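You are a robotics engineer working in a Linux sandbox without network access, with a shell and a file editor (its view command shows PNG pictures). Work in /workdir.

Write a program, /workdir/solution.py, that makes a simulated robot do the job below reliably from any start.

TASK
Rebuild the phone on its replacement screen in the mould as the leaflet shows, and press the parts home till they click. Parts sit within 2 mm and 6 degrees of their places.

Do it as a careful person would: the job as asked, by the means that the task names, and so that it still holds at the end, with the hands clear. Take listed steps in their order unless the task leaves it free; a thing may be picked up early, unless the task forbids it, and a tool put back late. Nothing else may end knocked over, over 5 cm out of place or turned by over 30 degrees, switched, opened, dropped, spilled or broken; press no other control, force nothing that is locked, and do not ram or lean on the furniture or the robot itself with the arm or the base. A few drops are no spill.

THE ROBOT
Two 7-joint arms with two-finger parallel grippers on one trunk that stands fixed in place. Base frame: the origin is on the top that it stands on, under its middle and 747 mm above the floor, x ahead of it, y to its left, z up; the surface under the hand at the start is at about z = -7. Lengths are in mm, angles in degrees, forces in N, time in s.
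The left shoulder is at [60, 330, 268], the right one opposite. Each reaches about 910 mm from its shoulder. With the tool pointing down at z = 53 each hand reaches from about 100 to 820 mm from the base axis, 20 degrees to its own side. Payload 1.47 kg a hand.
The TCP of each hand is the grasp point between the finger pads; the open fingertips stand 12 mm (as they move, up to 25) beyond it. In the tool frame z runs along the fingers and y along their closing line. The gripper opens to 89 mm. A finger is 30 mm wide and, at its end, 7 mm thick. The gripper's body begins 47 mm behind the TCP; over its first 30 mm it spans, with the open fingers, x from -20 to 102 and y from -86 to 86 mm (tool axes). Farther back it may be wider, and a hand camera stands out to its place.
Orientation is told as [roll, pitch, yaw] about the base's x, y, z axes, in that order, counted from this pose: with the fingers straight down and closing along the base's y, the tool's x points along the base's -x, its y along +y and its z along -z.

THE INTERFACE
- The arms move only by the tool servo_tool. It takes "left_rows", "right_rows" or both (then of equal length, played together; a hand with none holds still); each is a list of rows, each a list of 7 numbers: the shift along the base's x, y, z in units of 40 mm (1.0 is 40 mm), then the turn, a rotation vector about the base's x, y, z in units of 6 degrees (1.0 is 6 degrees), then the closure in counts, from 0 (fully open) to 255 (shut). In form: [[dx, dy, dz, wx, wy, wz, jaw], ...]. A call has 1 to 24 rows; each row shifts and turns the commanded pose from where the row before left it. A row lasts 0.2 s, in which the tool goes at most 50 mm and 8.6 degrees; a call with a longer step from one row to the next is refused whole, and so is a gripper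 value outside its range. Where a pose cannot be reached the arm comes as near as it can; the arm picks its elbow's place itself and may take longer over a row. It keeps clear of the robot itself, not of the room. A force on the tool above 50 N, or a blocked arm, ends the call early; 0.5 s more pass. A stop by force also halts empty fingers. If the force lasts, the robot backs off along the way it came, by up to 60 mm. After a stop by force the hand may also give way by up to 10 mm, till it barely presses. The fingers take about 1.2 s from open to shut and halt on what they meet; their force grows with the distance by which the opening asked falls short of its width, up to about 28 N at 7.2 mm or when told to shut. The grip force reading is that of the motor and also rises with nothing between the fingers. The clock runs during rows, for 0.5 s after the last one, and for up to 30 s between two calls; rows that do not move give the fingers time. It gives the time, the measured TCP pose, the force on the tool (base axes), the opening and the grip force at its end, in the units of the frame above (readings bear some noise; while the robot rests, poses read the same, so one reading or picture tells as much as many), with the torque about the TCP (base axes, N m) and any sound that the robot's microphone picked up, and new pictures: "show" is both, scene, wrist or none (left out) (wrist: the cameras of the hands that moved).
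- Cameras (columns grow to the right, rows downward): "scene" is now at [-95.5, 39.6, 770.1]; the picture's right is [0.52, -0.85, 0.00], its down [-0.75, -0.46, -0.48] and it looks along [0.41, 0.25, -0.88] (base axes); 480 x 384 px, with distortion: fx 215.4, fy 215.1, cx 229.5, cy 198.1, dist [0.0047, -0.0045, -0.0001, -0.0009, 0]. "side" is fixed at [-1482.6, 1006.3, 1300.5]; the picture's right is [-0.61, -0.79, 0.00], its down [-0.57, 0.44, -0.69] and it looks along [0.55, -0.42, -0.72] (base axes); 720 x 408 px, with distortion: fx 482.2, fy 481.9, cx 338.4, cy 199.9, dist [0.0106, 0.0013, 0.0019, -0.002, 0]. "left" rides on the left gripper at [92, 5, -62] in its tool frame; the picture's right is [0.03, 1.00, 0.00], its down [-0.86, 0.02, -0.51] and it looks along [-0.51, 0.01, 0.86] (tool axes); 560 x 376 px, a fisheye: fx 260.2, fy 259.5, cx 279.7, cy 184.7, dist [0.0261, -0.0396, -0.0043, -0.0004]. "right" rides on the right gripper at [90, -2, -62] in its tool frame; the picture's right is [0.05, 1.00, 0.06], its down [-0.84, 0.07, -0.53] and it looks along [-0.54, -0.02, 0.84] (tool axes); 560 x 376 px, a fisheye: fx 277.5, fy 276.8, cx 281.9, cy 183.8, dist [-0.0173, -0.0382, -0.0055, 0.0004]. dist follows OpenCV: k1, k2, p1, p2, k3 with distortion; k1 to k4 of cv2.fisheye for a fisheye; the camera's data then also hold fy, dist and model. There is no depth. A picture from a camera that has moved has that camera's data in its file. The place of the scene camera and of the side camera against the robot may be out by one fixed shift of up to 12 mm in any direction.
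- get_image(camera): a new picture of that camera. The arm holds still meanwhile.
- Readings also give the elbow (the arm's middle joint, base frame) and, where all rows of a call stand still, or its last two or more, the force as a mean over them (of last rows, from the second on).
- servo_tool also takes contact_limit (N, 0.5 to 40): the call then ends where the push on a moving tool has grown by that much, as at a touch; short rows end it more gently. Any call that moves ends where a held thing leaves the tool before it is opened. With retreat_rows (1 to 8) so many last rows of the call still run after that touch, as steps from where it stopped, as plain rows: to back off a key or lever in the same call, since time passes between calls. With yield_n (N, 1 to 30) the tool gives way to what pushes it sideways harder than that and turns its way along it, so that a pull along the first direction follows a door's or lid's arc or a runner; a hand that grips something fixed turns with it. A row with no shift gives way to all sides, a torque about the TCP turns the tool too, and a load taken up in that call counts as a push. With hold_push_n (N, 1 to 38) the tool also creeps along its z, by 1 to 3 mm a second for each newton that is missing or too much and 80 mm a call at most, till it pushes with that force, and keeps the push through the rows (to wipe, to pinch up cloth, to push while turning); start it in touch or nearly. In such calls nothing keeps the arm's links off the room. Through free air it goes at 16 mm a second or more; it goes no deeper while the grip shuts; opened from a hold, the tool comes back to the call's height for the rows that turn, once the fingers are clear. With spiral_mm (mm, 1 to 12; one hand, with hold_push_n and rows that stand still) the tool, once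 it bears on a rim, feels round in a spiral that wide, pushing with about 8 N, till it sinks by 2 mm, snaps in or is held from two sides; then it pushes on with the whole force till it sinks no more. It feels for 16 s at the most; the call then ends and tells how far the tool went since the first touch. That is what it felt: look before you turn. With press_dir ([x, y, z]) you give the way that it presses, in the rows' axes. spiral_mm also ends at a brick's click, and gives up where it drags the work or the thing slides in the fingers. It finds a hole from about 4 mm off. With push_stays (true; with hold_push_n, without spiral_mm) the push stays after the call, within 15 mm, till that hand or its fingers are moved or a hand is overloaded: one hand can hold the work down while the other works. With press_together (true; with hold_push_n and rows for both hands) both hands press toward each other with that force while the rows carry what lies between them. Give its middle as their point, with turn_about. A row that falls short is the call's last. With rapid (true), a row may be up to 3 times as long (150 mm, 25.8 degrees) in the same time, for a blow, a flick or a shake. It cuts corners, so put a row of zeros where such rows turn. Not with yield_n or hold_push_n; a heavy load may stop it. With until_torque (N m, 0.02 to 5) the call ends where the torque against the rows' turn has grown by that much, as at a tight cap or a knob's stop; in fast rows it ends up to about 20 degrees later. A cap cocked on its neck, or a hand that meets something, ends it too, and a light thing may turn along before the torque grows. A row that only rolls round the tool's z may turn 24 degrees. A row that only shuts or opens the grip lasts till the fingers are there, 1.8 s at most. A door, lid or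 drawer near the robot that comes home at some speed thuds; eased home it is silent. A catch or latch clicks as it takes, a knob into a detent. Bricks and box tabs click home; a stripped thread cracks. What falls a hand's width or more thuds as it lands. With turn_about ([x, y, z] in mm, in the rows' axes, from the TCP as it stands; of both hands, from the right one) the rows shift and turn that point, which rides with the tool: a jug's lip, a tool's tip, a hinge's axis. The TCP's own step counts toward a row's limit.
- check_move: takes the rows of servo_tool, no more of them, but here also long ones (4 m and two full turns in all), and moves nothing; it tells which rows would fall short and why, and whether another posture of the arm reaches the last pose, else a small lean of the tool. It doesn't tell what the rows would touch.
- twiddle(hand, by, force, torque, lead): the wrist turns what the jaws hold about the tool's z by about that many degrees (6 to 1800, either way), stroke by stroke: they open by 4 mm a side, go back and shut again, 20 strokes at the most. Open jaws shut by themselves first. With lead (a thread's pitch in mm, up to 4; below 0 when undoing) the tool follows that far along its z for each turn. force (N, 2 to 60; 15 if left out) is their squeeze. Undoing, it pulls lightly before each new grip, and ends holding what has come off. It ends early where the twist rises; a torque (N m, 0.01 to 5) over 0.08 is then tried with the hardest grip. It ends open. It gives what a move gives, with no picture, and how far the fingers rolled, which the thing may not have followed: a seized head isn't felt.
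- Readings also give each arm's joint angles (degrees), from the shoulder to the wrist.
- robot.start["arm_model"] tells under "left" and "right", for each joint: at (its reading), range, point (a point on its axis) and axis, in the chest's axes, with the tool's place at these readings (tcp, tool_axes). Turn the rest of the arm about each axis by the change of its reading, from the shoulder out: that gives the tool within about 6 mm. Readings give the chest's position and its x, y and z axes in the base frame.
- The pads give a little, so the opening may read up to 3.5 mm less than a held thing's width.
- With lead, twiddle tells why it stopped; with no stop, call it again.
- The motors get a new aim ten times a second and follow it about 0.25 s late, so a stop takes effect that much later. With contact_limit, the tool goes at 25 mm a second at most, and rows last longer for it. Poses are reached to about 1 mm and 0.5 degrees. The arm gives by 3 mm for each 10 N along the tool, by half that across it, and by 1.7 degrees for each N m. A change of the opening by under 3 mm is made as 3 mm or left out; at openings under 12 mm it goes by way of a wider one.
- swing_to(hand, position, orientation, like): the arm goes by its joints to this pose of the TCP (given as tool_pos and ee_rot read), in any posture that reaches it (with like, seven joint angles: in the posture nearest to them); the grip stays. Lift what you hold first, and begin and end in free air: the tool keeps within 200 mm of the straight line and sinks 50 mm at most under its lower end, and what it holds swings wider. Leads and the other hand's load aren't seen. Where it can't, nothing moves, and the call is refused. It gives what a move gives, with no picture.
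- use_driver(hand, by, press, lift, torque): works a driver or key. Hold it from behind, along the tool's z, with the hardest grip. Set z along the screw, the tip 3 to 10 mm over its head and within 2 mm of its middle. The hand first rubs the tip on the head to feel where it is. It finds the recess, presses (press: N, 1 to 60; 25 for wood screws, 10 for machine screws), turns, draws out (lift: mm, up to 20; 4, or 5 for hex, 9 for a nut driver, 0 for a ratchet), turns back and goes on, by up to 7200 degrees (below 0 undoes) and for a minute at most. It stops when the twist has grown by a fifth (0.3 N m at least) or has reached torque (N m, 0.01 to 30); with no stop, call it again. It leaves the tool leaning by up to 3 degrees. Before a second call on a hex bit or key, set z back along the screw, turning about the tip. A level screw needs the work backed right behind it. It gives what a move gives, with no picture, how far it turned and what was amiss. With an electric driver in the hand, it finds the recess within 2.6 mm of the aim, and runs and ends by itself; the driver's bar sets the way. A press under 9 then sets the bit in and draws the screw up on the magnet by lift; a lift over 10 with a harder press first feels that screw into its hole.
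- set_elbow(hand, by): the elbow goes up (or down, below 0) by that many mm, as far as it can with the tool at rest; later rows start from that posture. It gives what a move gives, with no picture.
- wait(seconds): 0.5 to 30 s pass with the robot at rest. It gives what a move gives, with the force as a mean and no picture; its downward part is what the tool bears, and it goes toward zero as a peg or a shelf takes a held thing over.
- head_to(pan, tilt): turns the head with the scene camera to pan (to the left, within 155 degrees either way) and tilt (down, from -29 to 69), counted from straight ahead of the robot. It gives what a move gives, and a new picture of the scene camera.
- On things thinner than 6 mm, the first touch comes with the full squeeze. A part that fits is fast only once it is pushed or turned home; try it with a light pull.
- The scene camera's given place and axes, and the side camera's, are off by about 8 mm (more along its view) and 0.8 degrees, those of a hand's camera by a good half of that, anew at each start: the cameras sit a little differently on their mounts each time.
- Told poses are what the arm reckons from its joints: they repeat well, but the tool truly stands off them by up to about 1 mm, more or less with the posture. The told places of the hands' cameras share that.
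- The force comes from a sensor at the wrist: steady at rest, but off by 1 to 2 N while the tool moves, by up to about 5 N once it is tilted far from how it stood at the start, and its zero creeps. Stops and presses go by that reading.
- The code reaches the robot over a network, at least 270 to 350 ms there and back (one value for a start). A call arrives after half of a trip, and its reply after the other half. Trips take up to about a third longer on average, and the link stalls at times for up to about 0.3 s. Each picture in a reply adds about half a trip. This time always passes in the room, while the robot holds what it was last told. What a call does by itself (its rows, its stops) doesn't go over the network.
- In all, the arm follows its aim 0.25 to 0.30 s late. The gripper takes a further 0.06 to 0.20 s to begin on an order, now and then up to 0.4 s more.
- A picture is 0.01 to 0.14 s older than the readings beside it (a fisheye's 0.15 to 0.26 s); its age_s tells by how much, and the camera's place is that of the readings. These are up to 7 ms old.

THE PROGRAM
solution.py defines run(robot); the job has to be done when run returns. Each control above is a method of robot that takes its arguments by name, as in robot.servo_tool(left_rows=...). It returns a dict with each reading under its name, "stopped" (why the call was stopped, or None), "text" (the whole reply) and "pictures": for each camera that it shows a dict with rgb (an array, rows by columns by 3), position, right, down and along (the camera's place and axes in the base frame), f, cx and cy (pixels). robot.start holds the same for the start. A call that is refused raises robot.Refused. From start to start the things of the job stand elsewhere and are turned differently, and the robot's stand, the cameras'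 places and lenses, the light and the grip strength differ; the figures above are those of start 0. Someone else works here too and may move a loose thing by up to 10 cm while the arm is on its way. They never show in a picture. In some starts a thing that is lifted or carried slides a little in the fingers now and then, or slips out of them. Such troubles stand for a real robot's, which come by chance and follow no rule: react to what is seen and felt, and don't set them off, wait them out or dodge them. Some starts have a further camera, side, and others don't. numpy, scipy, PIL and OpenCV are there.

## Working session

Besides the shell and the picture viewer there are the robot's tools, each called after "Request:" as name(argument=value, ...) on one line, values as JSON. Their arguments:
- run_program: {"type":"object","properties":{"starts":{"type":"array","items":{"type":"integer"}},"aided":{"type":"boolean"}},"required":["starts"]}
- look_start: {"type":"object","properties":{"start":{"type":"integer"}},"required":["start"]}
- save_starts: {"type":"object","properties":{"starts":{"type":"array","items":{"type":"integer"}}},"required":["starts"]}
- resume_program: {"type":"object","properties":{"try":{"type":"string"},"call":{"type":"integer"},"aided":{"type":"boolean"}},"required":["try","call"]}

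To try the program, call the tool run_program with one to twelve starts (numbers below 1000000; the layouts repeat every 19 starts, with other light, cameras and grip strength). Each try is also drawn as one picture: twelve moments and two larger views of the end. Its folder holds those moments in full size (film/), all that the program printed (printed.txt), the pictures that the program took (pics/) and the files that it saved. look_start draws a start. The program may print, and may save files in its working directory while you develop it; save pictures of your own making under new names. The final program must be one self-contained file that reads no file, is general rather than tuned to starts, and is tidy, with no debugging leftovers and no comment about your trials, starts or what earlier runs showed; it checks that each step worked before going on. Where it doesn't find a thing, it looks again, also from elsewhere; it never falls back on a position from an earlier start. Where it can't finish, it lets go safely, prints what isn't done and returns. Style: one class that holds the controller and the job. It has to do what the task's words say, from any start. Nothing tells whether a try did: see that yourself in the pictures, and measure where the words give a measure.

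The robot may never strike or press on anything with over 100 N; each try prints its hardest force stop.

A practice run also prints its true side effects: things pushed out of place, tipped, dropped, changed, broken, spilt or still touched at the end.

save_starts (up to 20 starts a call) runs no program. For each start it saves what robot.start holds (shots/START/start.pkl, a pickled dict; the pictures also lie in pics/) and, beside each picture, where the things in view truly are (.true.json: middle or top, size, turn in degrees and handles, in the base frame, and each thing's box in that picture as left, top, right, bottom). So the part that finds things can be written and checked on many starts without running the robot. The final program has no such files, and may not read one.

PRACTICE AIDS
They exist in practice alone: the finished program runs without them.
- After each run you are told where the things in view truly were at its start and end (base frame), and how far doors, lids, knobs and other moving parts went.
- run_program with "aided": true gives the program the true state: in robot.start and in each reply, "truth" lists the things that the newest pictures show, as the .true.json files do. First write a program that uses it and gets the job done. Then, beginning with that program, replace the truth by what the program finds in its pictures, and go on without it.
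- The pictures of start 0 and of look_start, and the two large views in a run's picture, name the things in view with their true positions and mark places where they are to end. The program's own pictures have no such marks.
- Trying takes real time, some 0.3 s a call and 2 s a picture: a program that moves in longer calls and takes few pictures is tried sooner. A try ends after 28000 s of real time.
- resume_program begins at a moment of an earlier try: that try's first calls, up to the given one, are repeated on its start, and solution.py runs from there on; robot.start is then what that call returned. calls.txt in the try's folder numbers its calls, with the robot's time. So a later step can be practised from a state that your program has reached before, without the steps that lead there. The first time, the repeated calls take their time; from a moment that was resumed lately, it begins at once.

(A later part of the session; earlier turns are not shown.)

```bash
cd /workdir && sed -n 40,52p /dev/null; grep -n "def pick" -A 8 src/p6_job.py; cat src/p4_motion.py
```

```text
236:    def pick(self, hand, name, way):
237-        """Takes a part up, and gives the tool's pose in the part's axes."""
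238-        place, fallen = way.take @ np.linalg.inv(way.grip), self.fallen(hand, name)
239-        opening = max(way.width + 8, 15.0)
240-        self.tried += way.keys
241-        self.jaws(hand, opening)
242-        above = self.over(hand, way.take, opening, HOVER if place[2, 3] < self.mould[hand][2, 3] else CARRY + 9)
243-        shot = self.look(hand, above)
244-        match = self.fit([shot], self.model(name), place, (0.5, 0.5, 0.01, 0.01, 0.01, 0.5), (2, 1),

    # ---- Arms ----

    def tool(self, hand):
        """The measured pose of a TCP; its axes are those of the base when the fingers point down at yaw 0."""
        axes = Rotation.from_euler("xyz", self.reading[hand + "_ee_rot"], degrees=True).as_matrix()
        return pose_at(self.reading[hand + "_tool_pos"], axes=axes)

    def opening(self, hand):
        return float(self.reading[hand + "_gripper_width"])

    def force(self, hand):
        return np.array(self.reading[hand + "_force"], float)

    def joints(self, hand):
        return np.array(self.reading[hand + "_joint angles"], float)

    def shoulder(self, hand):
        return np.array(self.robot.start["arm_model"][hand]["point"][0][:2], float)

    def polar(self, hand, position):
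        """The distance and the bearing of a place from a shoulder."""
        x, y = np.asarray(position)[:2] - self.shoulder(hand)
        return float(np.hypot(x, y)), float(np.degrees(np.arctan2(y, x)))

    def around(self, hand, distance, bearing, z):
        return np.r_[self.shoulder(hand) + distance * turn([0, 0, bearing])[:2, 0], z]

    def wrist_for(self, hand, pose):
        """The angle of the last joint that a pose takes with the elbow up, counted like a yaw."""
        return wrap(yaw_of(pose) - self.polar(hand, pose[:3, 3])[1] + 180)

    def wrist_now(self, hand):
        joint = SIDE[hand] * self.joints(hand)[6]
        return joint + wrap(self.wrist_for(hand, self.aim[hand]) - joint)

    def note(self, reply):
        """Keeps the readings of a reply, and whether a clip was heard."""
        self.reading = reply
        self.clicked |= any(sound in str(reply.get("heard")) for sound in ("snap", "click"))
        for line in reply["text"].split("\n"):  # DEV
            if not line.startswith(("left_", "right_", "chest", "head", "clock", "stops so far")) and "joints allow" not in line and "as much as was asked" not in line:  # DEV
                print("     |", reply["clock"], line.replace("the force on the tool changed by as much as was asked; the commanded pose now lies on the row's line, as far along as the tool got", "touch")[:260])  # DEV
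        return reply

    def rows_to(self, hand, poses):
        rows, last = [], self.aim[hand]
        for pose in poses:
            spin = Rotation.from_matrix(pose[:3, :3] @ last[:3, :3].T).as_rotvec(degrees=True)
            rows.append([float(v) for v in np.r_[(pose[:3, 3] - last[:3, 3]) / 40, spin / 6]] + [self.jaw[hand]])
            last = pose
        return rows

    def play(self, hand, poses, show=None, **options):
        """Takes a hand through poses, one a row. Tells whether it got to the last."""
        for first in range(0, len(poses), 24):
            chunk = poses[first:first + 24]
            if show and first + 24 >= len(poses):
                options["show"] = show
            reply = self.note(self.robot.servo_tool(**{hand + "_rows": self.rows_to(hand, chunk)}, **options))
            self.aim[hand] = chunk[-1].copy()
            short = "out of reach" in reply["text"] and np.abs(between(chunk[-1], self.tool(hand))).max() > 1.5
            if reply["stopped"] or short:
                self.aim[hand] = self.tool(hand)
                return False
        return True

    @staticmethod
    def line(start, end, stride):
        """Poses that lead straight from one pose to another."""
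        twist = between(start, end)
        count = int(max(np.linalg.norm(twist[:3]) / stride, np.linalg.norm(twist[3:]) / min(8.0, stride))) + 1
        return [moved(start, twist * k / count) for k in range(1, count + 1)]

    def wrist_room(self, hand, wrist, margin=0.0):
        """The nearest place to a given one where a wrist has room beside both arms' bases."""
        for arm, nearest in ((OTHER[hand], NEAREST_OTHER), (hand, NEAREST)):
            distance, bearing = self.polar(arm, wrist)
            wrist = self.around(arm, max(distance, nearest + margin), bearing, wrist[2])
        return wrist

    def leaned_in_reach(self, hand, pose, margin=1.0):
        """A pose leaned about its fingertips away from an arm's base, as far as the wrist needs there."""
        pivot = carry(pose, (0, 0, -22))
        for _ in range(3):
            wrist = carry(pose, (0, 0, WRIST_HEIGHT))
            axis = np.cross(unit(wrist - pivot), unit(self.wrist_room(hand, wrist, margin) - pivot))
            pose = pose_at(pivot, axes=turn(np.degrees(axis))) @ pose_at(-pivot) @ pose
        return pose

    def crossing(self, hand, start, end, wrist, stride):
        """Poses from one pose to another that keep off the arms' bases and the stop of the last joint."""
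        bearings = [self.polar(hand, pose[:3, 3])[1] for pose in (start, end)]
        yaws = yaw_of(start) + np.array([0, bearings[1] - bearings[0] + self.wrist_for(hand, end) - wrist])
        track = np.linspace(*[np.r_[carry(pose, (0, 0, WRIST_HEIGHT))[:2], pose[2, 3], yaw,
                                    between(pose_at(pose[:3, 3], yaw), pose)[3:]]
                              for pose, yaw in zip((start, end), yaws)], 101)
        track[:, :3] = [self.wrist_room(hand, place) for place in track[:, :3]]
        steps = np.diff(track, axis=0)
        effort = np.r_[0, np.cumsum(np.maximum(np.linalg.norm(steps[:, :3], axis=1) / stride
                                               + np.linalg.norm(steps[:, 4:], axis=1) * 4 / stride,
                                               np.linalg.norm(steps[:, 3:], axis=1) / 7.5) + 1e-9)]
        marks = np.linspace(0, effort[-1], int(effort[-1]) + 2)[1:-1]
        poses = []
        for row in np.array([np.interp(marks, effort, column) for column in track.T]).T:
            axes = turn([0, 0, row[3]]) @ turn(row[4:])
            poses.append(pose_at(row[:3] - WRIST_HEIGHT * axes[:, 2] * (1, 1, 0), axes=axes))
        return poses + self.line(poses[-1] if poses else start, end, 1.05 * stride)

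    def route(self, hand, goal, height, start=None, stride=40.0):
        """Poses that lead up to a height if need be, across and down to a goal."""
        wrist = self.wrist_now(hand) if start is None else self.wrist_for(hand, start)
        start = self.aim[hand] if start is None else start
        above_start, above_goal = start.copy(), goal.copy()
        above_start[2, 3], above_goal[2, 3] = max(start[2, 3], height), max(goal[2, 3], height)
        poses = self.line(start, above_start, 20.0) if start[2, 3] < height else []
        poses += self.crossing(hand, above_start, above_goal, wrist, stride)
        return poses + ([above_goal] + self.line(above_goal, goal, 15.0) if goal[2, 3] < height else [])

    def back_off(self, hand):
        """Leans a hand away from the arms' bases, where the robot holds it back for being too near, and lifts it."""
        free = self.leaned_in_reach(hand, raised(self.aim[hand], 3), 25.0)
        poses = self.line(self.aim[hand], free, 3.0) + self.line(free, raised(free, 30), 5.0)
        self.play(hand, poses, contact_limit=15.0)

    def swing(self, hand, pose):
        """Takes an arm by its joints to a pose, with the elbow up."""
        bearing = self.polar(hand, pose[:3, 3])[1]
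        like = [-SIDE[hand] * bearing, -15, 0, 140, 0, 55, SIDE[hand] * self.wrist_for(hand, pose)]
        try:
            self.note(self.robot.swing_to(hand=hand, position=[float(v) for v in pose[:3, 3]],
                                          orientation=[0.0, 0.0, yaw_of(pose)], like=[float(v) for v in like]))
        except self.robot.Refused as refusal:
            print("swing refused", refusal)  # DEV
            return False
        self.aim[hand] = self.tool(hand) if self.reading["stopped"] else pose.copy()
        return not self.reading["stopped"]

    def jaws(self, hand, opening):
        jaw = int(round(255 * (1 - opening / FULL_OPENING)))
        if jaw != self.jaw[hand]:
            self.jaw[hand] = jaw
            self.play(hand, [self.aim[hand]] * 2)

    def feel(self, hand, goal, stride=1.0):
        """Moves a hand slowly toward a pose. Tells whether it touched something on the way."""
        self.play(hand, self.line(self.aim[hand], goal, stride) + [goal] * 2, contact_limit=2.0)
        if not self.reading["stopped"] and np.abs(between(goal, self.tool(hand))).max() > 2.5:
            self.aim[hand] = self.tool(hand)
            raise RuntimeError(f"the {hand} hand does not get to its place")
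        return bool(self.reading["stopped"])

    def travel(self, hand, goal, show=None):
        """Takes an empty hand over the work to a pose and lets it come to rest. Tells whether it got there."""
        pad = self.mould[hand][2, 3]
        height = pad + (150 if self.aim[hand][2, 3] > pad + 250 else 47)
        arrived = self.play(hand, self.route(hand, goal, height) + [goal] * (4 if show else 2), show)
        if self.reading["stopped"]:
            raise RuntimeError(f"the {hand} hand was stopped: {self.reading['stopped']}")
        if not arrived:
            self.back_off(hand)
        self.drift.append((hand[0], *(self.tool(hand) - self.aim[hand])[:3, 3].round(1).tolist()))  # DEV
        self.trim(hand)
        return arrived

    def trim(self, hand):
        """Draws the reckoned aim toward the pose of a hand at rest in free air, as sums of rows drift."""
        self.aim[hand] = moved(self.aim[hand], between(self.aim[hand], self.tool(hand)) / 2)

    def shot(self, hand):
        return self.make_shot(hand, self.reading["pictures"][hand], self.tool(hand), self.opening(hand))

    def look(self, hand, goal):
        """A picture from a pose, or from as near to it as the arm gets."""
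        if not self.travel(hand, goal, show="wrist"):
            self.play(hand, [self.aim[hand]] * 4, show="wrist")
        return self.shot(hand)

    def on_table(self, points):
        """Places in the mould's axes: x runs along the table, and y back toward the leaflet and the wall."""
        return carry(np.linalg.inv(self.mould[self.working]), points)

    def strain(self, hand, pose):
        """How awkward a pose is for an arm; infinite where it is out of reach."""
        reach, room = (self.polar(arm, carry(pose, (0, 0, WRIST_HEIGHT)))[0] for arm in (hand, OTHER[hand]))
        wrist = abs(self.wrist_for(hand, pose))
        if not NEAREST < reach < FARTHEST or room < NEAREST_OTHER or wrist > 165:
            return np.inf
        body = carry(pose, [(-120, 0, 60), (-60, 0, 60), (0, 25, 30), (0, -25, 30)])
        gap = min(self.polar(arm, point)[0] for arm in HANDS for point in body[1:])
        inward = np.degrees(pose[:2, 2] @ unit(self.shoulder(hand) - pose[:2, 3]))
        straight_wrist = inward - np.interp(reach, (350, 700), (9, 32))
        excess = np.array([tilt_of(pose), straight_wrist, reach - 670, 120 - gap, wrist - 120,
                           self.on_table(body[0])[1] - 130])
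        return float(np.maximum(excess, 0) @ (0.12, 0.5, 0.08, 0.2, 0.04, 0.02))

    def twist(self, hand):
        """How far the upper arm or the forearm is rolled away from the posture with the elbow up."""
        return np.abs(self.joints(hand)[[2, 4]] * (1, 0.6)).max()

    def parking(self, hand, places):
        """The cost and the bearing of the best way to keep an arm clear of the other one's work at some places."""
        work = np.concatenate([np.linspace(self.shoulder(OTHER[hand]), place[:2], 8) for place in places])
        now = self.polar(hand, self.aim[hand][:3, 3])[1]
        options = []
        for bearing in SIDE[hand] * np.arange(-60, 111, 10):
            gaps = np.array([np.linalg.norm(work - self.around(hand, distance, bearing, 0)[:2], axis=1).min()
                             for distance in (300, -85)])
            x, y, _ = self.on_table([self.around(hand, 300, angle, 0) for angle in np.linspace(now, bearing, 10)]).T
            excess = np.r_[(300, 220) - gaps, y.max() - max(200, y[0] + 1), abs(x[-1]) - 520, abs(bearing - now)]
            options.append((np.maximum(excess, 0) @ (1 / 15, 1 / 30, 1 / 3, 1 / 100, 1 / 1000), bearing))
        return min(options)

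    def park(self, hand, bearing=None):
        """Lifts a hand high over the work, draws it in with its elbow up, and feels its way round to a bearing."""
        now = SIDE[hand] * max(SIDE[hand] * self.polar(hand, self.aim[hand][:3, 3])[1], -60)
        wrist = float(np.clip(self.wrist_now(hand), -80, 80))
        low, high, aside = (pose_at(self.around(hand, 300, angle, z), angle + 180 + wrist)
                            for angle, z in ((now, 370), (now, 470), (now if bearing is None else bearing, 470)))
        for _ in range(3):
            height = self.aim[hand][2, 3]
            if height < 350 and not self.play(hand, self.route(hand, low, min(height + 40, 370))):
                self.back_off(hand)
        if np.abs(between(self.aim[hand], high)).max() > 5:
            self.play(hand, self.route(hand, high, 0) + [high] * 2)
        if self.twist(hand) > 35:
            self.swing(hand, high)
        if np.abs(between(self.aim[hand], aside)).max() > 5:
            self.play(hand, self.route(hand, aside, 0), contact_limit=15.0)
            if self.reading["stopped"]:
                self.play(hand, self.route(hand, high, 0, stride=10.0)[:4])

    def make_room(self, hand, places):
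        """Parks the other arm away from where a hand is going to work."""
        self.working = hand
        self.park(OTHER[hand], self.parking(OTHER[hand], places)[1])
        if self.twist(hand) > 55:
            self.park(hand)
```

```bash
cd /workdir && cat src/p5_find.py; cat src/p2_helpers.py
```

```text
    # ---- Finding things ----

    def record(self, tag, name, shots, **more):  # DEV
        import pickle  # DEV
        hand = shots[0].camera  # DEV
        self.records.append(dict(tag=tag, name=name, hand=hand, mount=self.mount[hand].copy(), scale=self.scale, gain=self.gain[hand].copy(), clock=self.reading["clock"], mould=self.mould.get(hand), phone=self.phone.copy(), seated=list(self.seated), truth=self.reading.get("truth"),  # DEV
                                 shots=[dict(lens={k: v for k, v in s.lens.items() if k != "rgb"}, tool=s.tool, opening=s.opening, total=int(s.lens["rgb"].sum())) for s in shots], **more))  # DEV
        pickle.dump(self.records, open("records.pkl", "wb"))  # DEV

    def view(self, hand, target, wrist, height=55.0, offset=35.0):
        """A picture of a place from a height, with the camera on the side that an angle of the wrist gives."""
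        yaw = self.polar(hand, target)[1] + 180 + wrist
        position = target + turn([0, 0, yaw]) @ (offset, 0, height)
        position[2] = max(position[2], self.mould[hand][2, 3] + 48)
        for arm, nearest, farthest in ((OTHER[hand], NEAREST_OTHER + 25, np.inf), (hand, NEAREST + 5, FARTHEST - 35)):
            distance, bearing = self.polar(arm, position)
            position = self.around(arm, np.clip(distance, nearest, farthest), bearing, position[2])
        shot = self.look(hand, pose_at(position, yaw))
        self.album.append(SimpleNamespace(hand=hand, picture=shot.lens, tool=shot.tool, opening=shot.opening,
                                          centre=np.array(target), radius=45 + 0.7 * height, handled=[]))
        return shot

    def two_views(self, hand, target):
        side = 1 if self.wrist_now(hand) > 0 else -1
        return [self.view(hand, target, side * wrist) for wrist in (80, -80)]

    def nearer_hand(self, place):
        return min(HANDS, key=lambda hand: self.polar(hand, place)[0])

    def find_mould(self):
        """Finds the mould roughly with the head camera, turning the head and the arms aside if need be."""
        picture = self.robot.start["pictures"]["scene"]
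        for pan, bearing in ((0, 10), (35, -20), (-35, 40), (0, 60), (None, None)):
            shot = self.make_shot("scene", picture)
            for peak in self.search(shot, "mould", np.array([280, 0, 15.0]), 520, 6):
                match = self.fit([shot], self.model("mould"), peak.pose, (20, 20, 0.01, 0.01, 0.01, 10), (1, 1))
                print("scene", match.pose[:3, 3].round(), round(yaw_of(match.pose)), round(match.likeness, 2))  # DEV
                if match.likeness > VERY_LIKE:
                    self.mould = {hand: match.pose.copy() for hand in HANDS}
                    return
            if pan is not None:
                for hand in HANDS:
                    self.park(hand, SIDE[hand] * bearing)
                picture = self.note(self.robot.head_to(pan=pan, tilt=62))["pictures"]["scene"]
        raise RuntimeError("the mould was not found")

    def calibrate(self, hand):
        """Measures the mould, its size and the place of a hand's camera together, from all round and by touch."""
        model, centre = self.model("mould"), self.mould[hand][:3, 3].copy()
        self.make_room(hand, [centre])
        self.jaws(hand, FULL_OPENING)
        side = 1 if self.wrist_now(hand) > 0 else -1
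        shots = [self.view(hand, centre, side * wrist, height, offset) for wrist, height, offset in
                 ((135, 110, 10), (85, 60, 30), (30, 130, 20), (-30, 60, 10), (-85, 100, 35), (-135, 60, 10))]
        self.mount[hand] = np.eye(4)
        sightings = []
        for shot in shots:
            guesses = [self.mould[hand]] + [peak.pose for peak in self.search(shot, "mould", centre, 60, 2)]
            match = max((self.fit([shot], model, guess, (10, 10, 10, 0.01, 0.01, 8), (6, 3)) for guess in guesses),
                        key=lambda match: match.likeness)
            sightings += [(shot.told[:3, :3], match.pose)] * (match.likeness > LIKE)
            print(round(match.likeness, 2), end=" ")  # DEV
        if len(sightings) < 2:
            raise RuntimeError(f"the {hand} hand does not see the mould")
        table = np.vstack([np.c_[np.eye(3), -axes] for axes, _ in sightings] + [0.1 * np.eye(3, 6, 3)])
        places = np.concatenate([pose[:3, 3] for _, pose in sightings] + [np.zeros(3)])
        centre, shift = np.linalg.lstsq(table, places, rcond=None)[0].reshape(2, 3)
        self.mount[hand] = pose_at(shift)
        match = SimpleNamespace(pose=pose_at(centre, yaw_of(sum(pose for _, pose in sightings))))
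        for levels in ((6, 4, 2), (1,)):
            match = self.fit(shots, model, match.pose, (12, 12, 12, 0.01, 0.01, 5), levels, calibrate=True, resize=True)
            for shot in shots:
                shot.clear = self.clear_pixels(shot)
        if match.likeness < LIKE:
            raise RuntimeError(f"the {hand} hand does not see the mould")
        self.mould[hand] = match.pose
        self.gain[hand] *= match.gain
        error = self.pad_height(hand) - match.pose[2, 3]
        self.mould[hand] = raised(match.pose, error)
        self.mount[hand][:3, 3] += shots[0].told[2, :3] * error
        print(self.mould[hand][:3, 3].round(2), round(yaw_of(match.pose), 2), between(np.eye(4), self.mount[hand]).round(2), round(self.scale, 4), round(match.likeness, 2))  # DEV
        self.record("cal", "mould", shots, pose=self.mould[hand])  # DEV

    def pad_height(self, hand):
        """Feels how high the mould's pad is, or its plate where the pad is too near an arm's base."""
        spots = [(self.leaned_in_reach(hand, self.mould[hand] @ pose_at((0, y * self.scale, 50), yaw)), level)
                 for y, level in ((0, 0.0), (40, PLATE), (-40, PLATE)) for yaw in (0, 180)]
        above, level = min(spots, key=lambda spot: self.strain(hand, spot[0]) - spot[1] / 20)
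        self.jaws(hand, 0)
        self.travel(hand, above)
        above = self.aim[hand]
        if not self.feel(hand, raised(above, level - 42), 2.0):
            raise RuntimeError(f"the {hand} hand does not feel the mould")
        self.play(hand, [raised(self.tool(hand), 4)] * 3)
        self.feel(hand, raised(self.aim[hand], -9), 0.7)
        height = self.fingertips(self.tool(hand), 0)[:, 2].min() - level * self.scale
        self.travel(hand, above)
        return height

    def overview(self, x, y, hand=None):
        """A picture from high over a spot on the table."""
        centre = carry(self.mould[self.working], (x, y, PEDESTAL))
        hand = hand or self.nearer_hand(centre)
        self.make_room(hand, [centre])
        self.jaws(hand, FULL_OPENING)
        wrist = 0 if self.polar(hand, centre)[0] < 250 else self.wrist_now(hand).clip(-80, 80)
        return self.view(hand, centre, wrist, 170, -10)

    def survey(self):
        """Looks over the trays on both sides of the mould, and notes where each part lies."""
        best = {name: 0.4 for name in ORDER}
        for x, y in ((-370, 0), (-200, 0), (200, 0), (370, 0), (340, -70), (210, -70), (-210, -70), (-340, -70)):
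            if y and min(best.values()) > 0.7:
                break
            shot, page = self.overview(x, y), self.album[-1]
            self.record("survey", None, [shot], centre=page.centre)  # DEV
            for name in ORDER:
                for peak in self.search(shot, name, page.centre, page.radius, 1) if best[name] < 0.88 else ():
                    if peak.score > best[name]:
                        best[name], self.places[name] = peak.score, peak.pose
        for name, place in self.places.items():
            self.stands[name], self.trails[name], self.last_seen[name] = place, [place[:3, 3]], len(self.album)
        print("survey", {n: (round(best[n], 2), *self.places[n][:2, 3].round().astype(int).tolist(), round(yaw_of(self.places[n]))) for n in self.places})  # DEV

    def backdrop(self, hand, pose):
        """What lies under a part that is at the mould."""
        if np.linalg.norm(pose[:3, 3] - self.mould[hand][:3, 3]) < 150:
            return self.model("mould", *self.seated), self.mould[hand] @ self.phone
        return None

    def seat(self, hand, name):
        """Where a part is let go: in the phone or, if it is upside down, over the plate's edge, which tips it over."""
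        if not self.upturned[name]:
            return self.mould[hand] @ self.phone @ pose_at(np.multiply(SEATS[name], self.scale))
        y = (SHAPES["mould"][0][4] + OVERHANG * self.model(name).corners[:, 0].max()) * self.scale
        front, back = (self.mould[hand] @ pose_at((0, side * y, PLATE + TUMBLE[name]), 90) for side in (-1, 1))
        return front if min(self.polar(arm, front[:3, 3])[0] for arm in HANDS) > 220 else back

    def either_way_up(self, name):
        """Sets a part's model on each of the faces in turn that the part may have landed on."""
        for upturned in (True, False) if name in POCKETED and self.carried[name] else (False,):
            self.upturned[name] = upturned
            yield upturned

    def shows_colour(self, shots, name, pose):
        """Tells whether the middle of a small part is coloured, as it is on the top alone."""
        top = self.model(name).corners[:, 2].max()
        points = carry(pose, lattice((-1, -1, top), (1, 1, top), (3, 3, 1)))[None]
        return any(np.ptp(self.sample(shot, points)[0].mean((0, 1))) > 22 for shot in shots)

    def measure_phone(self, hand, shots):
        """Measures the mould anew, and where the phone lies in its play."""
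        built = self.model("mould", *self.seated)
        whole = self.fit(shots, built, self.mould[hand], (1, 1, 0.3, 0.01, 0.01, 0.5), (3, 2))
        if whole.likeness < LIKE:
            print("   mould unlike", round(whole.likeness, 2))  # DEV
            return
        self.mould[hand] = whole.pose
        if "frame" in self.seated and len(shots) > 1:
            phone = self.fit(shots, self.model(*self.seated), whole.pose @ self.phone,
                             (0.7, 0.7, 0.01, 0.01, 0.01, 0.7), (2, 1), (self.model("mould"), whole.pose))
            if phone.visible > 0.4 and phone.likeness > LIKE:
                self.phone = np.linalg.inv(whole.pose) @ phone.pose

    def settle_fit(self, shots, name, guess, spread, backdrop, tilt=(12, 12)):
        """Fits a part at the slope of a guess, or at another slope where that matches clearly better."""
        model = self.model(name)
        levels = (3, 2, 1) if np.ptp(model.corners[:, :2], axis=0).min() > 15 else (2, 1)
        level = self.fit(shots, model, guess, (*spread[:3], 0.01, 0.01, spread[3]), levels, backdrop)
        sloping = self.fit(shots, model, guess, (*spread[:3], *tilt, spread[3]), (2, 1), backdrop, start=level.pose)
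        return sloping if sloping.likeness > level.likeness + 0.02 else level

    def pick_out(self, shots, name, guess, backdrop):
        """The best match of a part anywhere near a guess in two pictures, at any height."""
        model, matches = self.model(name), []
        pad = self.mould[shots[0].camera][2, 3]
        for shot, other in (shots, shots[::-1]):
            eye = self.eye(shot)[:3, 3]
            for peak in self.search(shot, name, guess[:3, 3], 30, 2):
                ray = peak.pose[:3, 3] - eye
                poses = [pose_at(eye + ray * (pad + z - eye[2]) / ray[2], yaw_of(peak.pose))
                         for z in np.arange(MAT, HOVER, 3.0)]
                pose = max(poses, key=lambda pose: self.compare(other, model, pose, 3).likeness)
                matches.append(self.settle_fit(shots, name, pose, (4, 4, 4, 12), backdrop))
        return matches

    def locate(self, hand, name):
        """Measures a part from close by. Gives its likeness, or 0 unless it is about where it was thought to be."""
        laid_in, last = self.at_seat(hand, name), self.places.pop(name)
        guess, middle = levelled(last), last[:3, 3]
        self.make_room(hand, [middle, self.mould[hand][:3, 3]])
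        shots = self.close_shots = self.two_views(hand, middle)
        if self.backdrop(hand, guess):
            self.measure_phone(hand, [self.without(shot, name, guess) for shot in shots])
        backdrop = self.backdrop(hand, guess)
        body = self.model(name).boxes[0].mean(0) * (1, 1, 0) * self.scale
        guesses = [guess, guess @ pose_at(body, SYMMETRY.get(name, 360) / 2) @ pose_at(-body), last]
        matches = [(self.settle_fit(shots, name, pose, (4, 4, 4, 15), backdrop), upturned)
                   for upturned in self.either_way_up(name) for pose in guesses[:2 + (tilt_of(last) > 6)]]
        if max(match.credit - 0.15 * upturned for match, upturned in matches) < VERY_LIKE:
            matches += [(match, upturned) for upturned in self.either_way_up(name)
                        for match in self.pick_out(shots, name, guess, backdrop)]
        for match, upturned in matches:
            if name in POCKETED and match.credit > LIKE:
                self.upturned[name] = upturned
                match.credit -= 0.25 * (self.shows_colour(shots, name, match.pose) == upturned)
                match.credit -= upturned and self.suspicion(hand, name, match)
            askew = abs(wrap(yaw_of(match.pose) - yaw_of(guess), SYMMETRY.get(name, 360))) > 25
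            match.score = match.credit - apart(match.pose[:3, 3], middle) / 300 - 0.05 * upturned - 0.15 * askew * laid_in
        best, upturned = max(matches, key=lambda pair: pair[0].score)
        print(" locate", name, hand, "UP" * upturned, [str(round(m.credit, 2)) + "u" * u for m, u in matches].__str__().replace("'", ""), "off guess", between(guess, best.pose).round(1), "z", round(best.pose[2, 3] - self.mould[hand][2, 3], 2))  # DEV
        self.record("locate", name, shots, guess=guess, pose=best.pose, likeness=best.likeness, upturned=upturned)  # DEV
        if best.credit < LIKE:
            self.misses[name].append(middle)
            return 0.0
        self.places[name], self.upturned[name] = best.pose, upturned
        for page in self.album:
            page.handled.append((name, best.pose))
        return best.credit * (apart(best.pose[:3, 3], middle) < 25)

    def old_shot(self, page):
        """The picture on a page of the album, less the parts that have been handled since."""
        shot = self.make_shot(page.hand, page.picture, page.tool, page.opening)
        for name, pose in page.handled:
            shot = self.without(shot, name, pose, 2.5)
        return shot

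    def suspicion(self, hand, name, match, earlier=None):
        """What speaks against a match for a lost part: that it is a bare pedestal, or was there before the loss."""
        middle = match.pose[:3, 3]
        pages = [page for page in self.album[:self.last_seen[name]] if apart(page.centre, middle) < page.radius]
        against = 0.4 * (self.upturned[name] and any(apart(stand[:3, 3], middle) < 8 for stand in self.stands.values()))
        if earlier or pages:
            before = self.fit([earlier or self.old_shot(pages[-1])], self.model(name), match.pose,
                              (2, 2, 0.01, 0.01, 0.01, 3), (2, 1), self.backdrop(hand, match.pose))
            against += max(before.likeness * np.sqrt(before.visible) - match.likeness + 0.35, 0)
        return against

    def second_looks(self, name):
        """Pictures of where a lost part may be, each with its page and, if there is one, the same view before."""
        pages = self.album[:self.last_seen[name]]
        numbers = []
        for point in self.trails[name]:
            numbers += [k for k, page in enumerate(pages) if apart(page.centre, point) < page.radius - 10][:-3:-1]
        numbers += [k for k, page in enumerate(pages) if page.radius > 150][:4]
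        for page in (pages[k] for k in dict.fromkeys(numbers)):
            self.make_room(page.hand, [page.centre])
            self.jaws(page.hand, np.clip(page.opening, 0, FULL_OPENING))
            yield self.look(page.hand, page.tool), page, self.old_shot(page)
        for x, y in product(range(-450, 451, 150), (-90, 60)):
            yield self.overview(x, y), self.album[-1], None

    def sightings(self, name, shot, page, earlier):
        """Where a picture seems to show a lost part: a score, a pose and whether it is upside down, for each place."""
        mould = self.mould[page.hand][:3, 3]
        for upturned in self.either_way_up(name):
            peaks = self.search(shot, name, np.r_[page.centre[:2], mould[2] + TRAY], page.radius, 4, earlier)
            if apart(page.centre, mould) < page.radius + 40:
                peaks += self.search(shot, name, mould + (0, 0, PHONE), 70, 2, earlier)
            for peak in peaks:
                match = self.settle_fit([shot], name, peak.pose, (4, 4, 4, 12), self.backdrop(page.hand, peak.pose))
                doubts = upturned + 2 * sum(apart(miss, match.pose[:3, 3]) < 20 for miss in self.misses[name])
                astray = min((apart(point, match.pose[:3, 3]) for point in self.trails[name]), default=0)
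                score = match.credit + peak.bonus - 0.1 * doubts - min(astray / 1000, 0.2)
                if score > 0.3:
                    yield score - self.suspicion(page.hand, name, match, earlier) * self.carried[name], match.pose, upturned

    def look_round(self, name):
        """Looks for a lost part back along its way and then all over the mat, less choosy with each picture."""
        best = (0.3, None, False)
        for count, (shot, page, earlier) in enumerate(self.second_looks(name)):
            best = max([best, *self.sightings(name, shot, page, earlier)], key=lambda sighting: sighting[0])
            self.record("again", name, [shot] + [earlier] * bool(earlier), centre=page.centre, radius=page.radius, pose=best[1], handled=list(page.handled))  # DEV
            if best[0] > 0.97 - 0.02 * count:
                break
        if best[1] is None:
            raise LookupError(f"the {name} was not found")
        print("   sighting", count, round(best[0], 2), best[1][:3, 3].round(), "UP" * best[2])  # DEV
        self.places[name], self.upturned[name] = best[1:]


def wrap(angle, period=360.0):
    return (angle + period / 2) % period - period / 2


def unit(vector):
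    return vector / np.linalg.norm(vector)


def turn(rotation_vector):
    return Rotation.from_rotvec(rotation_vector, degrees=True).as_matrix()


def pose_at(position, yaw=0.0, axes=None):
    """A 4 x 4 pose from a position and either a yaw or a matrix of axes."""
    pose = np.eye(4)
    pose[:3, :3] = turn([0, 0, yaw]) if axes is None else axes
    pose[:3, 3] = position
    return pose


def carry(pose, points):
    return np.asarray(points, float) @ pose[:3, :3].T + pose[:3, 3]


def yaw_of(pose):
    return float(np.degrees(np.arctan2(pose[1, 0] - pose[0, 1], pose[0, 0] + pose[1, 1])))


def tilt_of(pose):
    return float(np.degrees(np.arccos(np.clip(pose[2, 2], -1, 1))))


def between(start, end):
    """The shift and the rotation vector that take one pose to another, in the axes of the first."""
    step = np.linalg.inv(start) @ end
    return np.r_[step[:3, 3], Rotation.from_matrix(step[:3, :3]).as_rotvec(degrees=True)]


def moved(pose, twist):
    return pose @ pose_at(twist[:3], axes=turn(twist[3:6]))


def raised(pose, height):
    return pose_at((0, 0, height)) @ pose


def levelled(pose):
    return pose_at(pose[:3, 3], yaw_of(pose))


def apart(first, second):
    """The distance between two places, seen from above."""
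    return float(np.hypot(first[0] - second[0], first[1] - second[1]))


def blur(image, sigma):
    return cv2.GaussianBlur(image, (0, 0), sigma)


def contrasts(image, vivid):
    """Brightness and two colour contrasts, the latter with a weight."""
    mix = np.array([[0.33, 0.34, 0.33], [0.8, -0.8, 0.0], [-0.35, -0.35, 0.7]]) * [[1], [vivid], [vivid]]
    return cv2.transform(image.astype(np.float32), mix)


def matte(image, level):
    """Colours less the white that they hold beyond a level, as glare does."""
    return image - np.maximum(np.min(image, axis=-1, keepdims=True) - level, 0)


def tones(image, vivid):
    """Contrasts on a scale that treats dark and bright things alike."""
    return contrasts(np.sqrt(np.maximum(image, 0) + 4), vivid)


def changes(now, then):
    """Where a picture shows colours that an earlier one from the same place did not show close by."""
    now, then = (tones(blur(image, 1.0), 3.0) for image in (now, then))
    return np.maximum(cv2.erode(then, None) - now, now - cv2.dilate(then, None)).max(-1) > 0.9


def off_colour(first, second, vivid):
    """What it counts against a match that two mean tones differ."""
    return 0.1 * np.maximum(np.abs(first - second) / np.float32([2, 0.4 * vivid, 0.4 * vivid]) - 1, 0).sum(-1)


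def agreement(cross, first, second):
    """The correlation of two patterns from their product and their energies; less where one is much stronger."""
    return 1.1 * cross / np.sqrt((first + 0.1 * second) * (second + 0.1 * first) + 1e-6)


def outline(x0, x1, y0, y1, radius):
    """The corners of a rectangle with rounded corners."""
    radius = min(radius, (x1 - x0) / 2, (y1 - y0) / 2)
    centres = [(x1 - radius, y1 - radius), (x0 + radius, y1 - radius),
               (x0 + radius, y0 + radius), (x1 - radius, y0 + radius)]
    arc = np.linspace(0, np.pi / 2, 1 if radius <= 0 else 3 if radius < 2 else 6)
    return np.array([(x + radius * np.cos(a + k * np.pi / 2), y + radius * np.sin(a + k * np.pi / 2))
                     for k, (x, y) in enumerate(centres) for a in arc])


def at_height(corners, z):
    return np.c_[corners, np.full(len(corners), z)]


def lattice(low, high, counts):
    """Points that fill a box."""
    return np.stack(np.meshgrid(*map(np.linspace, low, high, counts)), -1).reshape(-1, 3)


class PhoneBuilder:
    """The controller of the robot and the job that it does."""

    def __init__(self, robot):
        self.robot = robot
        self.reading = robot.start
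        self.aim = {hand: self.tool(hand) for hand in HANDS}
        self.jaw = {hand: 0 for hand in HANDS}
        self.scales = {hand: 1.0 for hand in HANDS}
        self.mount = {camera: np.eye(4) for camera in HANDS + ("scene",)}
        self.gain = {camera: np.ones(3, np.float32) for camera in self.mount}
        self.models = {}
        self.mould = {}
        self.phone = np.eye(4)
        self.places = {}
        self.stands = {}
        self.album = []
        self.close_shots = []
        self.last_seen = {name: 0 for name in ORDER}
        self.trails = {name: [] for name in ORDER}
        self.misses = {name: [] for name in ORDER}
        self.upturned = {name: False for name in ORDER}
        self.carried = {name: False for name in ORDER}
        self.seated = []
        self.attempts = 0
        self.tried = []
        self.clicked = False
        self.working = HANDS[0]
        self.records = []  # DEV
        self.drift = []  # DEV

    @property
    def scale(self):
        """The size of the phone against its drawing, as the working hand measures it."""
        return self.scales[self.working]
```

```bash
cd /workdir && cat src/p3_vision.py
```

```text
    # ---- Cameras ----

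    def make_shot(self, camera, picture, tool=None, opening=0.0):
        """A picture with all that is needed to measure in it."""
        axes = np.array([picture["right"], picture["down"], picture["along"]], float).T
        told = pose_at(picture["position"], axes=Rotation.from_matrix(axes).as_matrix())
        shot = SimpleNamespace(camera=camera, lens=picture, told=told, tool=tool, opening=opening, dimmest=0.6,
                               rgb=np.asarray(picture["rgb"], np.float32) / self.gain[camera], blurred={})
        shot.clear = self.clear_pixels(shot)
        return shot

    def eye(self, shot):
        return shot.told @ self.mount[shot.camera]

    def project(self, shot, points):
        """The pixels at which points of the base frame show."""
        eye, lens = self.eye(shot), shot.lens
        x, y, z = np.moveaxis((points - eye[:3, 3]) @ eye[:3, :3], -1, 0)
        k = lens["dist"]
        if lens["model"] == "fisheye":
            r = np.hypot(x, y) + 1e-9
            angle = np.arctan2(r, z)
            a2 = np.minimum(angle, 1.2) ** 2
            gain = angle * (1 + a2 * (k[0] + a2 * (k[1] + a2 * (k[2] + a2 * k[3])))) / r
            u, v = gain * x, gain * y
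        else:
            x, y = x / np.maximum(z, 1.0), y / np.maximum(z, 1.0)
            r2 = np.minimum(x * x + y * y, 4.0)
            gain = 1 + r2 * (k[0] + r2 * (k[1] + r2 * k[4]))
            u = gain * x + 2 * k[2] * x * y + k[3] * (r2 + 2 * x * x)
            v = gain * y + 2 * k[3] * x * y + k[2] * (r2 + 2 * y * y)
        return np.stack([lens["f"] * u + lens["cx"], lens["fy"] * v + lens["cy"]], -1)

    def clear_pixels(self, shot):
        """1 where a picture shows the room, 0 where it shows the gripper or the rim of the lens."""
        clear = np.zeros(shot.rgb.shape[:2], np.uint8)
        clear[2:-2, 2:-2] = 1
        if shot.tool is None:
            return clear
        rows, columns = np.indices(clear.shape)
        clear[np.hypot(columns - shot.lens["cx"], rows - shot.lens["cy"]) > 0.475 * clear.shape[1]] = 0
        slack = 7.0 if np.allclose(self.mount[shot.camera], np.eye(4)) else 0.8
        tip, half = -self.tip_length(shot.opening), shot.opening / 2
        boxes = [(20, -60, 60, 44, 60)]
        for reach, thick, low, high in ((15, 7, 0, 12), (15, 13, 12, 30), (19, 32, 30, 70)):
            boxes += [(reach, half, half + thick, tip + low, tip + high),
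                      (reach, -half - thick, -half, tip + low, tip + high)]
        for reach, y0, y1, z0, z1 in boxes:
            self.blank(clear, shot, shot.tool, np.array([-reach, y0, z0]) - slack, np.array([reach, y1, z1]) + slack)
        return clear

    def blank(self, clear, shot, pose, low, high):
        """Takes the pixels that show a box out of the clear view."""
        pixels = self.project(shot, carry(pose, lattice(low, high, (5, 5, 2))))
        cv2.fillConvexPoly(clear, cv2.convexHull(np.rint(pixels).astype(np.int32)), 0)

    def without(self, shot, name, pose, margin=1.5):
        """A picture less what a part hides in it."""
        rest = SimpleNamespace(**{**vars(shot), "clear": shot.clear.copy()})
        corners = self.model(name).corners * self.scale
        self.blank(rest.clear, shot, pose, corners.min(0) - margin, corners.max(0) + margin)
        return rest

    @staticmethod
    def tip_length(opening):
        """How far the fingertips stand beyond the TCP; they swing on links 55 mm long."""
        return float(np.sqrt(55.0 ** 2 - (opening / 2 - 8.9) ** 2)) - 30.0

    def sample(self, shot, points, coarse=1):
        """The colours that a picture shows at a grid of points, and where they are in clear view."""
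        if coarse not in shot.blurred:
            shot.blurred[coarse] = blur(shot.rgb, 0.7 * coarse) if coarse > 1 else shot.rgb
        pixels = self.project(shot, points).astype(np.float32)
        colours = cv2.remap(shot.blurred[coarse], pixels, None, cv2.INTER_LINEAR, borderMode=cv2.BORDER_REPLICATE)
        return colours, cv2.remap(shot.clear, pixels, None, cv2.INTER_NEAREST).astype(np.float32)

    # ---- Drawn models ----

    def model(self, *names):
        """The convex slabs that draw one thing, or several as they sit together in the mould."""
        key = (names, self.upturned.get(names[0]))
        if key in self.models:
            return self.models[key]
        slabs, paints = [], []
        for name in names:
            shift, shapes = SEATS[name] if len(names) > 1 else (0, 0, 0), SHAPES[name]
            if self.upturned.get(name):
                top = shapes[-1][6]
                shapes = [(*plan, top - z1, top - z0, radius) for *plan, z0, z1, radius in shapes if z1 > z0]
            for colour, x0, x1, y0, y1, z0, z1, radius, *wall in shapes:
                pieces = [outline(x0, x1, y0, y1, radius)]
                if wall:
                    outer, w = pieces[0], wall[0]
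                    inner = outline(x0 + w, x1 - w, y0 + w, y1 - w, radius - w)
                    pieces = [np.array([outer[k - 1], outer[k], inner[k], inner[k - 1]]) for k in range(len(outer))]
                if (name, colour) not in paints:
                    paints.append((name, colour))
                levels = np.linspace(z0, z1, int((z1 - z0) / 3) + 2)
                slabs += [SimpleNamespace(corners=np.r_[at_height(piece, high), at_height(piece, low)] + shift,
                                          paint=paints.index((name, colour)), capped=high == z1, thick=high > low)
                          for low, high in zip(levels, levels[1:]) for piece in pieces]
        slabs.sort(key=lambda slab: round(slab.corners[0, 2], 3))
        corners = np.concatenate([slab.corners for slab in slabs])
        face = np.median([slab.corners[0, 2] for slab in slabs if slab.capped])
        colours = np.array([np.multiply(COLOURS[colour], shade) for _, colour in paints for shade in (1, 0.45)])
        boxes = np.array([(slab.corners.min(0), slab.corners.max(0)) for slab in slabs if slab.capped])
        self.models[key] = SimpleNamespace(slabs=slabs, corners=corners, face=face, colours=colours.astype(np.float32),
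                                           boxes=boxes, vivid=2.0 if key[1] else VIVID.get(names[0], 2.0),
                                           glare=GLOSSY.get(names[0], 999), finest=1 + (names[0] in GLOSSY))
        return self.models[key]

    @staticmethod
    def paint(canvas, model, pixels, first=1):
        """Draws the numbers of a model's paints, from the lowest slab up, given the pixels of its corners."""
        pixels = np.rint(np.clip(pixels, -4000, 8000) * 16).astype(np.int32)
        start = 0
        for slab in model.slabs:
            corners = pixels[start:start + len(slab.corners)]
            start += len(corners)
            if slab.thick:
                cv2.fillConvexPoly(canvas, cv2.convexHull(corners), first + 2 * slab.paint + 1, cv2.LINE_8, 4)
            if slab.capped:
                cv2.fillConvexPoly(canvas, corners[:len(corners) // 2], first + 2 * slab.paint, cv2.LINE_8, 4)

    def compare(self, shot, model, pose, coarse=1, backdrop=None):
        """Draws a model where the picture should show it, and tells how it would have to move to match.

        Gives the normal equations of a shift, a turn and a growth (in percent) of the model, and its
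        likeness to the picture. A backdrop is a further (model, pose) that lies under it and stays put.
        """
        eye, coarse = self.eye(shot)[:3, 3], max(coarse, model.finest)
        along = unit(pose[:3, 3] - eye)
        right = unit(pose[:3, 0] - along * (along @ pose[:3, 0]))
        axes = np.array([right, np.cross(along, right), along]).T
        focal, fine = shot.lens["f"] / coarse, 4

        def flatten(points):
            local = (points - eye) @ axes
            return focal * local[..., :2] / np.maximum(local[..., 2:], 20.0)

        corners = flatten(carry(pose, model.corners * self.scale))
        origin = np.floor(np.maximum(corners.min(0), -1.2 * focal)) - 8
        width, height = (np.minimum(corners.max(0), 1.2 * focal) + 9 - origin).astype(int)
        columns, rows = np.meshgrid(np.arange(width) + origin[0], np.arange(height) + origin[1])
        rays = np.dstack([columns, rows, np.full_like(rows, focal)]) @ axes.T
        seen, clear = self.sample(shot, eye + rays, coarse)

        canvas = np.zeros((height * fine, width * fine), np.uint8)
        colours = model.colours
        if backdrop:
            behind = flatten(carry(backdrop[1], backdrop[0].corners * self.scale))
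            self.paint(canvas, backdrop[0], (behind - origin + 0.5) * fine - 0.5, 1 + len(colours))
            colours = np.r_[colours, backdrop[0].colours]
        self.paint(canvas, model, (corners - origin + 0.5) * fine - 0.5)
        seen, colours = matte(seen, model.glare), matte(colours, model.glare)
        used = np.flatnonzero(np.bincount(canvas[::2, ::2].ravel())[1:])
        shares = np.dstack([blur(cv2.resize(cv2.compare(canvas, int(k) + 1, cv2.CMP_EQ), (width, height),
                                            interpolation=cv2.INTER_AREA).astype(np.float32) / 255, 0.95)
                            for k in used])
        mine = used < len(model.colours)
        own = shares[..., mine].sum(-1)
        weight = clear * (own > 0.03)
        result = SimpleNamespace(normal=np.zeros((7, 7)), pull=np.zeros(7), likeness=0.0, gain=np.ones(3),
                                 off_colour=1.0, visible=float((own * clear).sum() / (own.sum() + 1e-6)))
        if (own * clear).sum() < 12:
            return result

        bare = np.clip(1 - shares.sum(-1), 0, 1)
        outside = clear * (bare > 0.97) + np.float32(1e-5)
        room, square = (blur(image * outside[..., None], 2.0) / blur(outside, 2.0)[..., None]
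                        for image in (seen, seen ** 2))
        clutter = np.abs(square - room ** 2).mean(-1) * blur(bare, 2.0)
        room *= bare[..., None]
        table = (shares * clear[..., None]).reshape(-1, len(used))
        moments, sums = table.T @ table, table.T @ (seen - room).reshape(-1, 3)
        nominal = colours[used]
        result.gain = (nominal * sums).sum(0) / (nominal * (moments @ nominal)).sum(0)
        nominal = nominal * np.clip(result.gain.mean(), shot.dimmest, 1.6)
        fitted = np.linalg.solve(moments + 3 * np.eye(len(used)), sums + 3 * nominal).astype(np.float32)
        drawn = shares @ fitted + room
        light = blur((seen * drawn).sum(-1) * clear + 1, 6.0) / blur((drawn * drawn).sum(-1) * clear + 1, 6.0)
        drawn *= light[..., None]

        def detail(image):
            smooth = blur(image * clear[..., None], 3.5) / (blur(clear, 3.5)[..., None] + 1e-4)
            return (image - smooth)[weight > 0]

        ground = (seen * (clear * (1 - own))[..., None]).sum((0, 1)) / ((clear * (1 - own)).sum() + 1e-3)
        alone = shares[..., mine] @ nominal[mine] + (1 - own)[..., None] * ground
        real, expected, pattern = (detail(tones(blur(image, 0.7), model.vivid))
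                                   for image in (seen, shares @ nominal + room, alone))
        found = pattern + real - expected
        result.likeness = float(agreement((found * pattern).sum(), (found ** 2).sum(), (pattern ** 2).sum()))
        means = [np.average(tones(image, model.vivid), (0, 1), own ** 2 * clear)
                 for image in (seen, shares @ nominal + room)]
        result.off_colour = float(off_colour(*means, model.vivid))
        result.tint = (means[0] - means[1]) / (1, model.vivid, model.vivid)  # DEV
        result.seen, result.drawn, result.clear, result.fitted = seen, drawn, clear, (used, fitted, np.diag(moments))  # DEV

        drawn, seen = contrasts(drawn, 1.0), contrasts(seen, 1.0)
        error = detail(drawn - seen)
        slopes = np.stack([detail(cv2.Sobel(drawn, -1, dx, 1 - dx, ksize=1) / 2) for dx in (1, 0)], -1)
        strength = (slopes ** 2).sum((1, 2))
        misfit = (error ** 2).sum(-1)
        noise = float((misfit * strength).sum() / (strength.sum() + 1e-6)) + 2.0
        result.cost = float(np.sqrt(misfit + 100).sum() - 10 * len(misfit))  # DEV
        result.error = (seen - drawn, flatten, origin, eye, axes, focal)  # DEV
        keep = strength > 0.15 * strength.mean()
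        trust = 1 / (noise + 0.7 * misfit + 8 * clutter[weight > 0])[keep] / 20

        inverse = np.linalg.inv(pose)
        start, ways = carry(inverse, eye), rays[weight > 0][keep] @ pose[:3, :3]
        points = start + ways * ((model.face * self.scale - start[2]) / np.minimum(ways[:, 2], -1.0))[:, None]
        motions = [np.broadcast_to(axis, points.shape) for axis in np.eye(3)]
        motions += [np.cross(np.radians(axis), points) for axis in np.eye(3)] + [points / 100]
        here = flatten(carry(pose, points))
        flow = np.stack([(flatten(carry(pose, points + 0.01 * motion)) - here) * 100 for motion in motions], -1)
        jacobian = (slopes[keep] @ flow).reshape(-1, 7)
        weighted = jacobian * np.repeat(trust, 3)[:, None]
        result.normal, result.pull = weighted.T @ jacobian, weighted.T @ error[keep].ravel()
        return result

    def fit(self, shots, model, guess, spread, levels=(3, 2, 1), backdrop=None, calibrate=False, resize=False,
            start=None):
        """The pose near a guess at which a model best matches some pictures.

        spread tells how far the guess may be off, along and about the model's axes. With calibrate the
        place of the camera on its hand is fitted as well, with resize the size of the phone.
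        """
        pose, camera = (guess if start is None else start).copy(), shots[0].camera
        spreads = np.r_[spread, 3.0 if resize else 1e-4, MOUNT_SPREAD if calibrate else np.full(6, 1e-4)]
        wobble = np.diag(np.square(ARM_WOBBLE)) * (len(shots) > 1)
        for coarse in levels:
            for _ in range(8):
                normal = np.diag(spreads ** -2.0)
                offsets = np.r_[between(guess, pose), 100 * (self.scale - 1) * resize,
                                between(np.eye(4), self.mount[camera]) * calibrate]
                pull = -normal @ offsets
                matches = [self.compare(shot, model, pose, coarse, backdrop) for shot in shots]
                for shot, match in zip(shots, matches):
                    seen_from = np.linalg.inv(self.eye(shot)) @ pose
                    link = np.eye(7, 13)
                    for k, nudge in enumerate(np.eye(6) * 0.01):
                        link[:6, 7 + k] = 100 * between(seen_from, moved(np.eye(4), -nudge) @ seen_from)
                    softened = np.linalg.inv(np.eye(7) + match.normal @ wobble)
                    normal += link.T @ softened @ match.normal @ link
                    pull += link.T @ softened @ match.pull
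                step = np.linalg.solve(normal, pull)
                pose = moved(pose, step[:6])
                if resize:
                    self.scales[camera] *= 1 + step[6] / 100
                if calibrate:
                    self.mount[camera] = moved(self.mount[camera], step[7:])
                if np.abs(step).max() < 0.04 * coarse ** 2:
                    break
        visible = np.array([match.visible for match in matches])
        likeness = float(visible @ [match.likeness for match in matches] / (visible.sum() + 1e-6))
        credit = likeness * np.sqrt(visible.max()) - min(match.off_colour for match in matches)
        return SimpleNamespace(pose=pose, likeness=likeness, visible=float(visible.max()), credit=credit,
                               matches=matches, doubt=np.sqrt(np.diag(np.linalg.inv(normal))[:6]),  # DEV
                               gain=np.median([match.gain for match in matches], axis=0))

    def search(self, shot, name, centre, radius, count=3, earlier=None):
        """Level poses, within a radius of a centre, at which a picture looks most like a thing.

        Places that have changed since an earlier picture get a bonus.
        """
        model = self.model(name)
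        corners = model.corners[:, :2] * self.scale
        length = np.ptp(corners, axis=0).max()
        pixel = np.linalg.norm(self.eye(shot)[:3, 3] - centre) / shot.lens["f"]
        cell = max(length / 44, 0.8 * pixel, 0.7)
        half = np.ceil(np.abs(corners).max(0) / cell + (0 if name == "mould" else 2)).astype(int)
        canvas = np.zeros(4 * (2 * half[::-1] + 1), np.uint8)
        self.paint(canvas, model, (corners / cell + half + 0.5) * 4 - 0.5)

        reach = int(radius / cell)
        size = reach + int(np.hypot(*half)) + 1
        across = np.arange(-size, size + 1) * cell
        grid = np.dstack([*np.meshgrid(across, across), np.full((len(across),) * 2, model.face)]) + centre
        seen, clear = self.sample(shot, grid, max(1, int(cell / pixel)))
        if not clear.any():
            return []
        then, known = self.sample(earlier or shot, grid, max(1, int(cell / pixel)))
        news = changes(seen, then) * clear * known
        colourfulness = np.ptp(seen[clear > 0], axis=-1)
        mat = np.median(seen[clear > 0][colourfulness >= np.percentile(colourfulness, 80)], axis=0)
        grounds = [COLOURS["rest"], mat, COLOURS["steel"]][:3 if length < 55 else 2]
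        filling = (blur(seen * clear[..., None], 5.0) + 1e-4 * mat) / (blur(clear, 5.0)[..., None] + 1e-4)
        seen = tones(matte(np.where(clear[..., None] > 0, blur(seen, 0.6), filling), model.glare), model.vivid)
        palettes = [matte(np.r_[[ground], model.colours].astype(np.float32), model.glare) for ground in grounds]
        stamps = [tones(blur(cv2.resize(palette[canvas], tuple(2 * half + 1), interpolation=cv2.INTER_AREA),
                             float(np.hypot(0.6, pixel / cell))), model.vivid) for palette in palettes]
        rows, columns = np.indices((2 * reach + 1,) * 2) - reach
        beyond = np.hypot(rows, columns) > reach
        window, peaks = tuple(2 * half + 1), []
        for yaw in np.arange(0, SYMMETRY.get(name, 360), np.clip(300 * cell / length, 7.5, 22.5)):
            axes = turn([0, 0, yaw])[:2, :2]
            warp = np.c_[axes, size - axes @ (reach + half)]
            view, fresh = (cv2.warpAffine(image, warp, tuple(2 * (reach + half) + 1), borderMode=cv2.BORDER_REPLICATE,
                                          flags=cv2.INTER_LINEAR | cv2.WARP_INVERSE_MAP) for image in (seen, news))
            mean, square, fresh = (cv2.blur(image, window)[half[1]:-half[1], half[0]:-half[0]]
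                                   for image in (view, view ** 2, fresh))
            bonus = 0.3 * np.minimum(fresh / (0.08 if length < 20 else 0.3), 1)
            energy = np.abs(square - mean ** 2).sum(-1) * np.prod(window)
            for stamp in stamps:
                penalty = off_colour(mean, stamp.mean((0, 1)), model.vivid)
                stamp = stamp - stamp.mean((0, 1))
                score = agreement(cv2.matchTemplate(view, stamp, cv2.TM_CCORR), energy, float((stamp ** 2).sum()))
                score += bonus - penalty
                score[beyond] = 0
                top = (score == cv2.dilate(score, np.ones((9, 9)))) & (score > 0.3)
                for value, extra, column, row in sorted(zip(score[top], bonus[top], columns[top], rows[top]))[-count:]:
                    pose = pose_at(centre + np.r_[axes @ (column, row) * cell, 0], yaw)
                    peaks.append(SimpleNamespace(pose=pose, score=float(value), bonus=float(extra)))
        found = []
        for peak in sorted(peaks, key=lambda peak: -peak.score):
            if len(found) < count and all(apart(peak.pose[:3, 3], other.pose[:3, 3]) > length / 3 for other in found):
                found.append(peak)
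        return found
```

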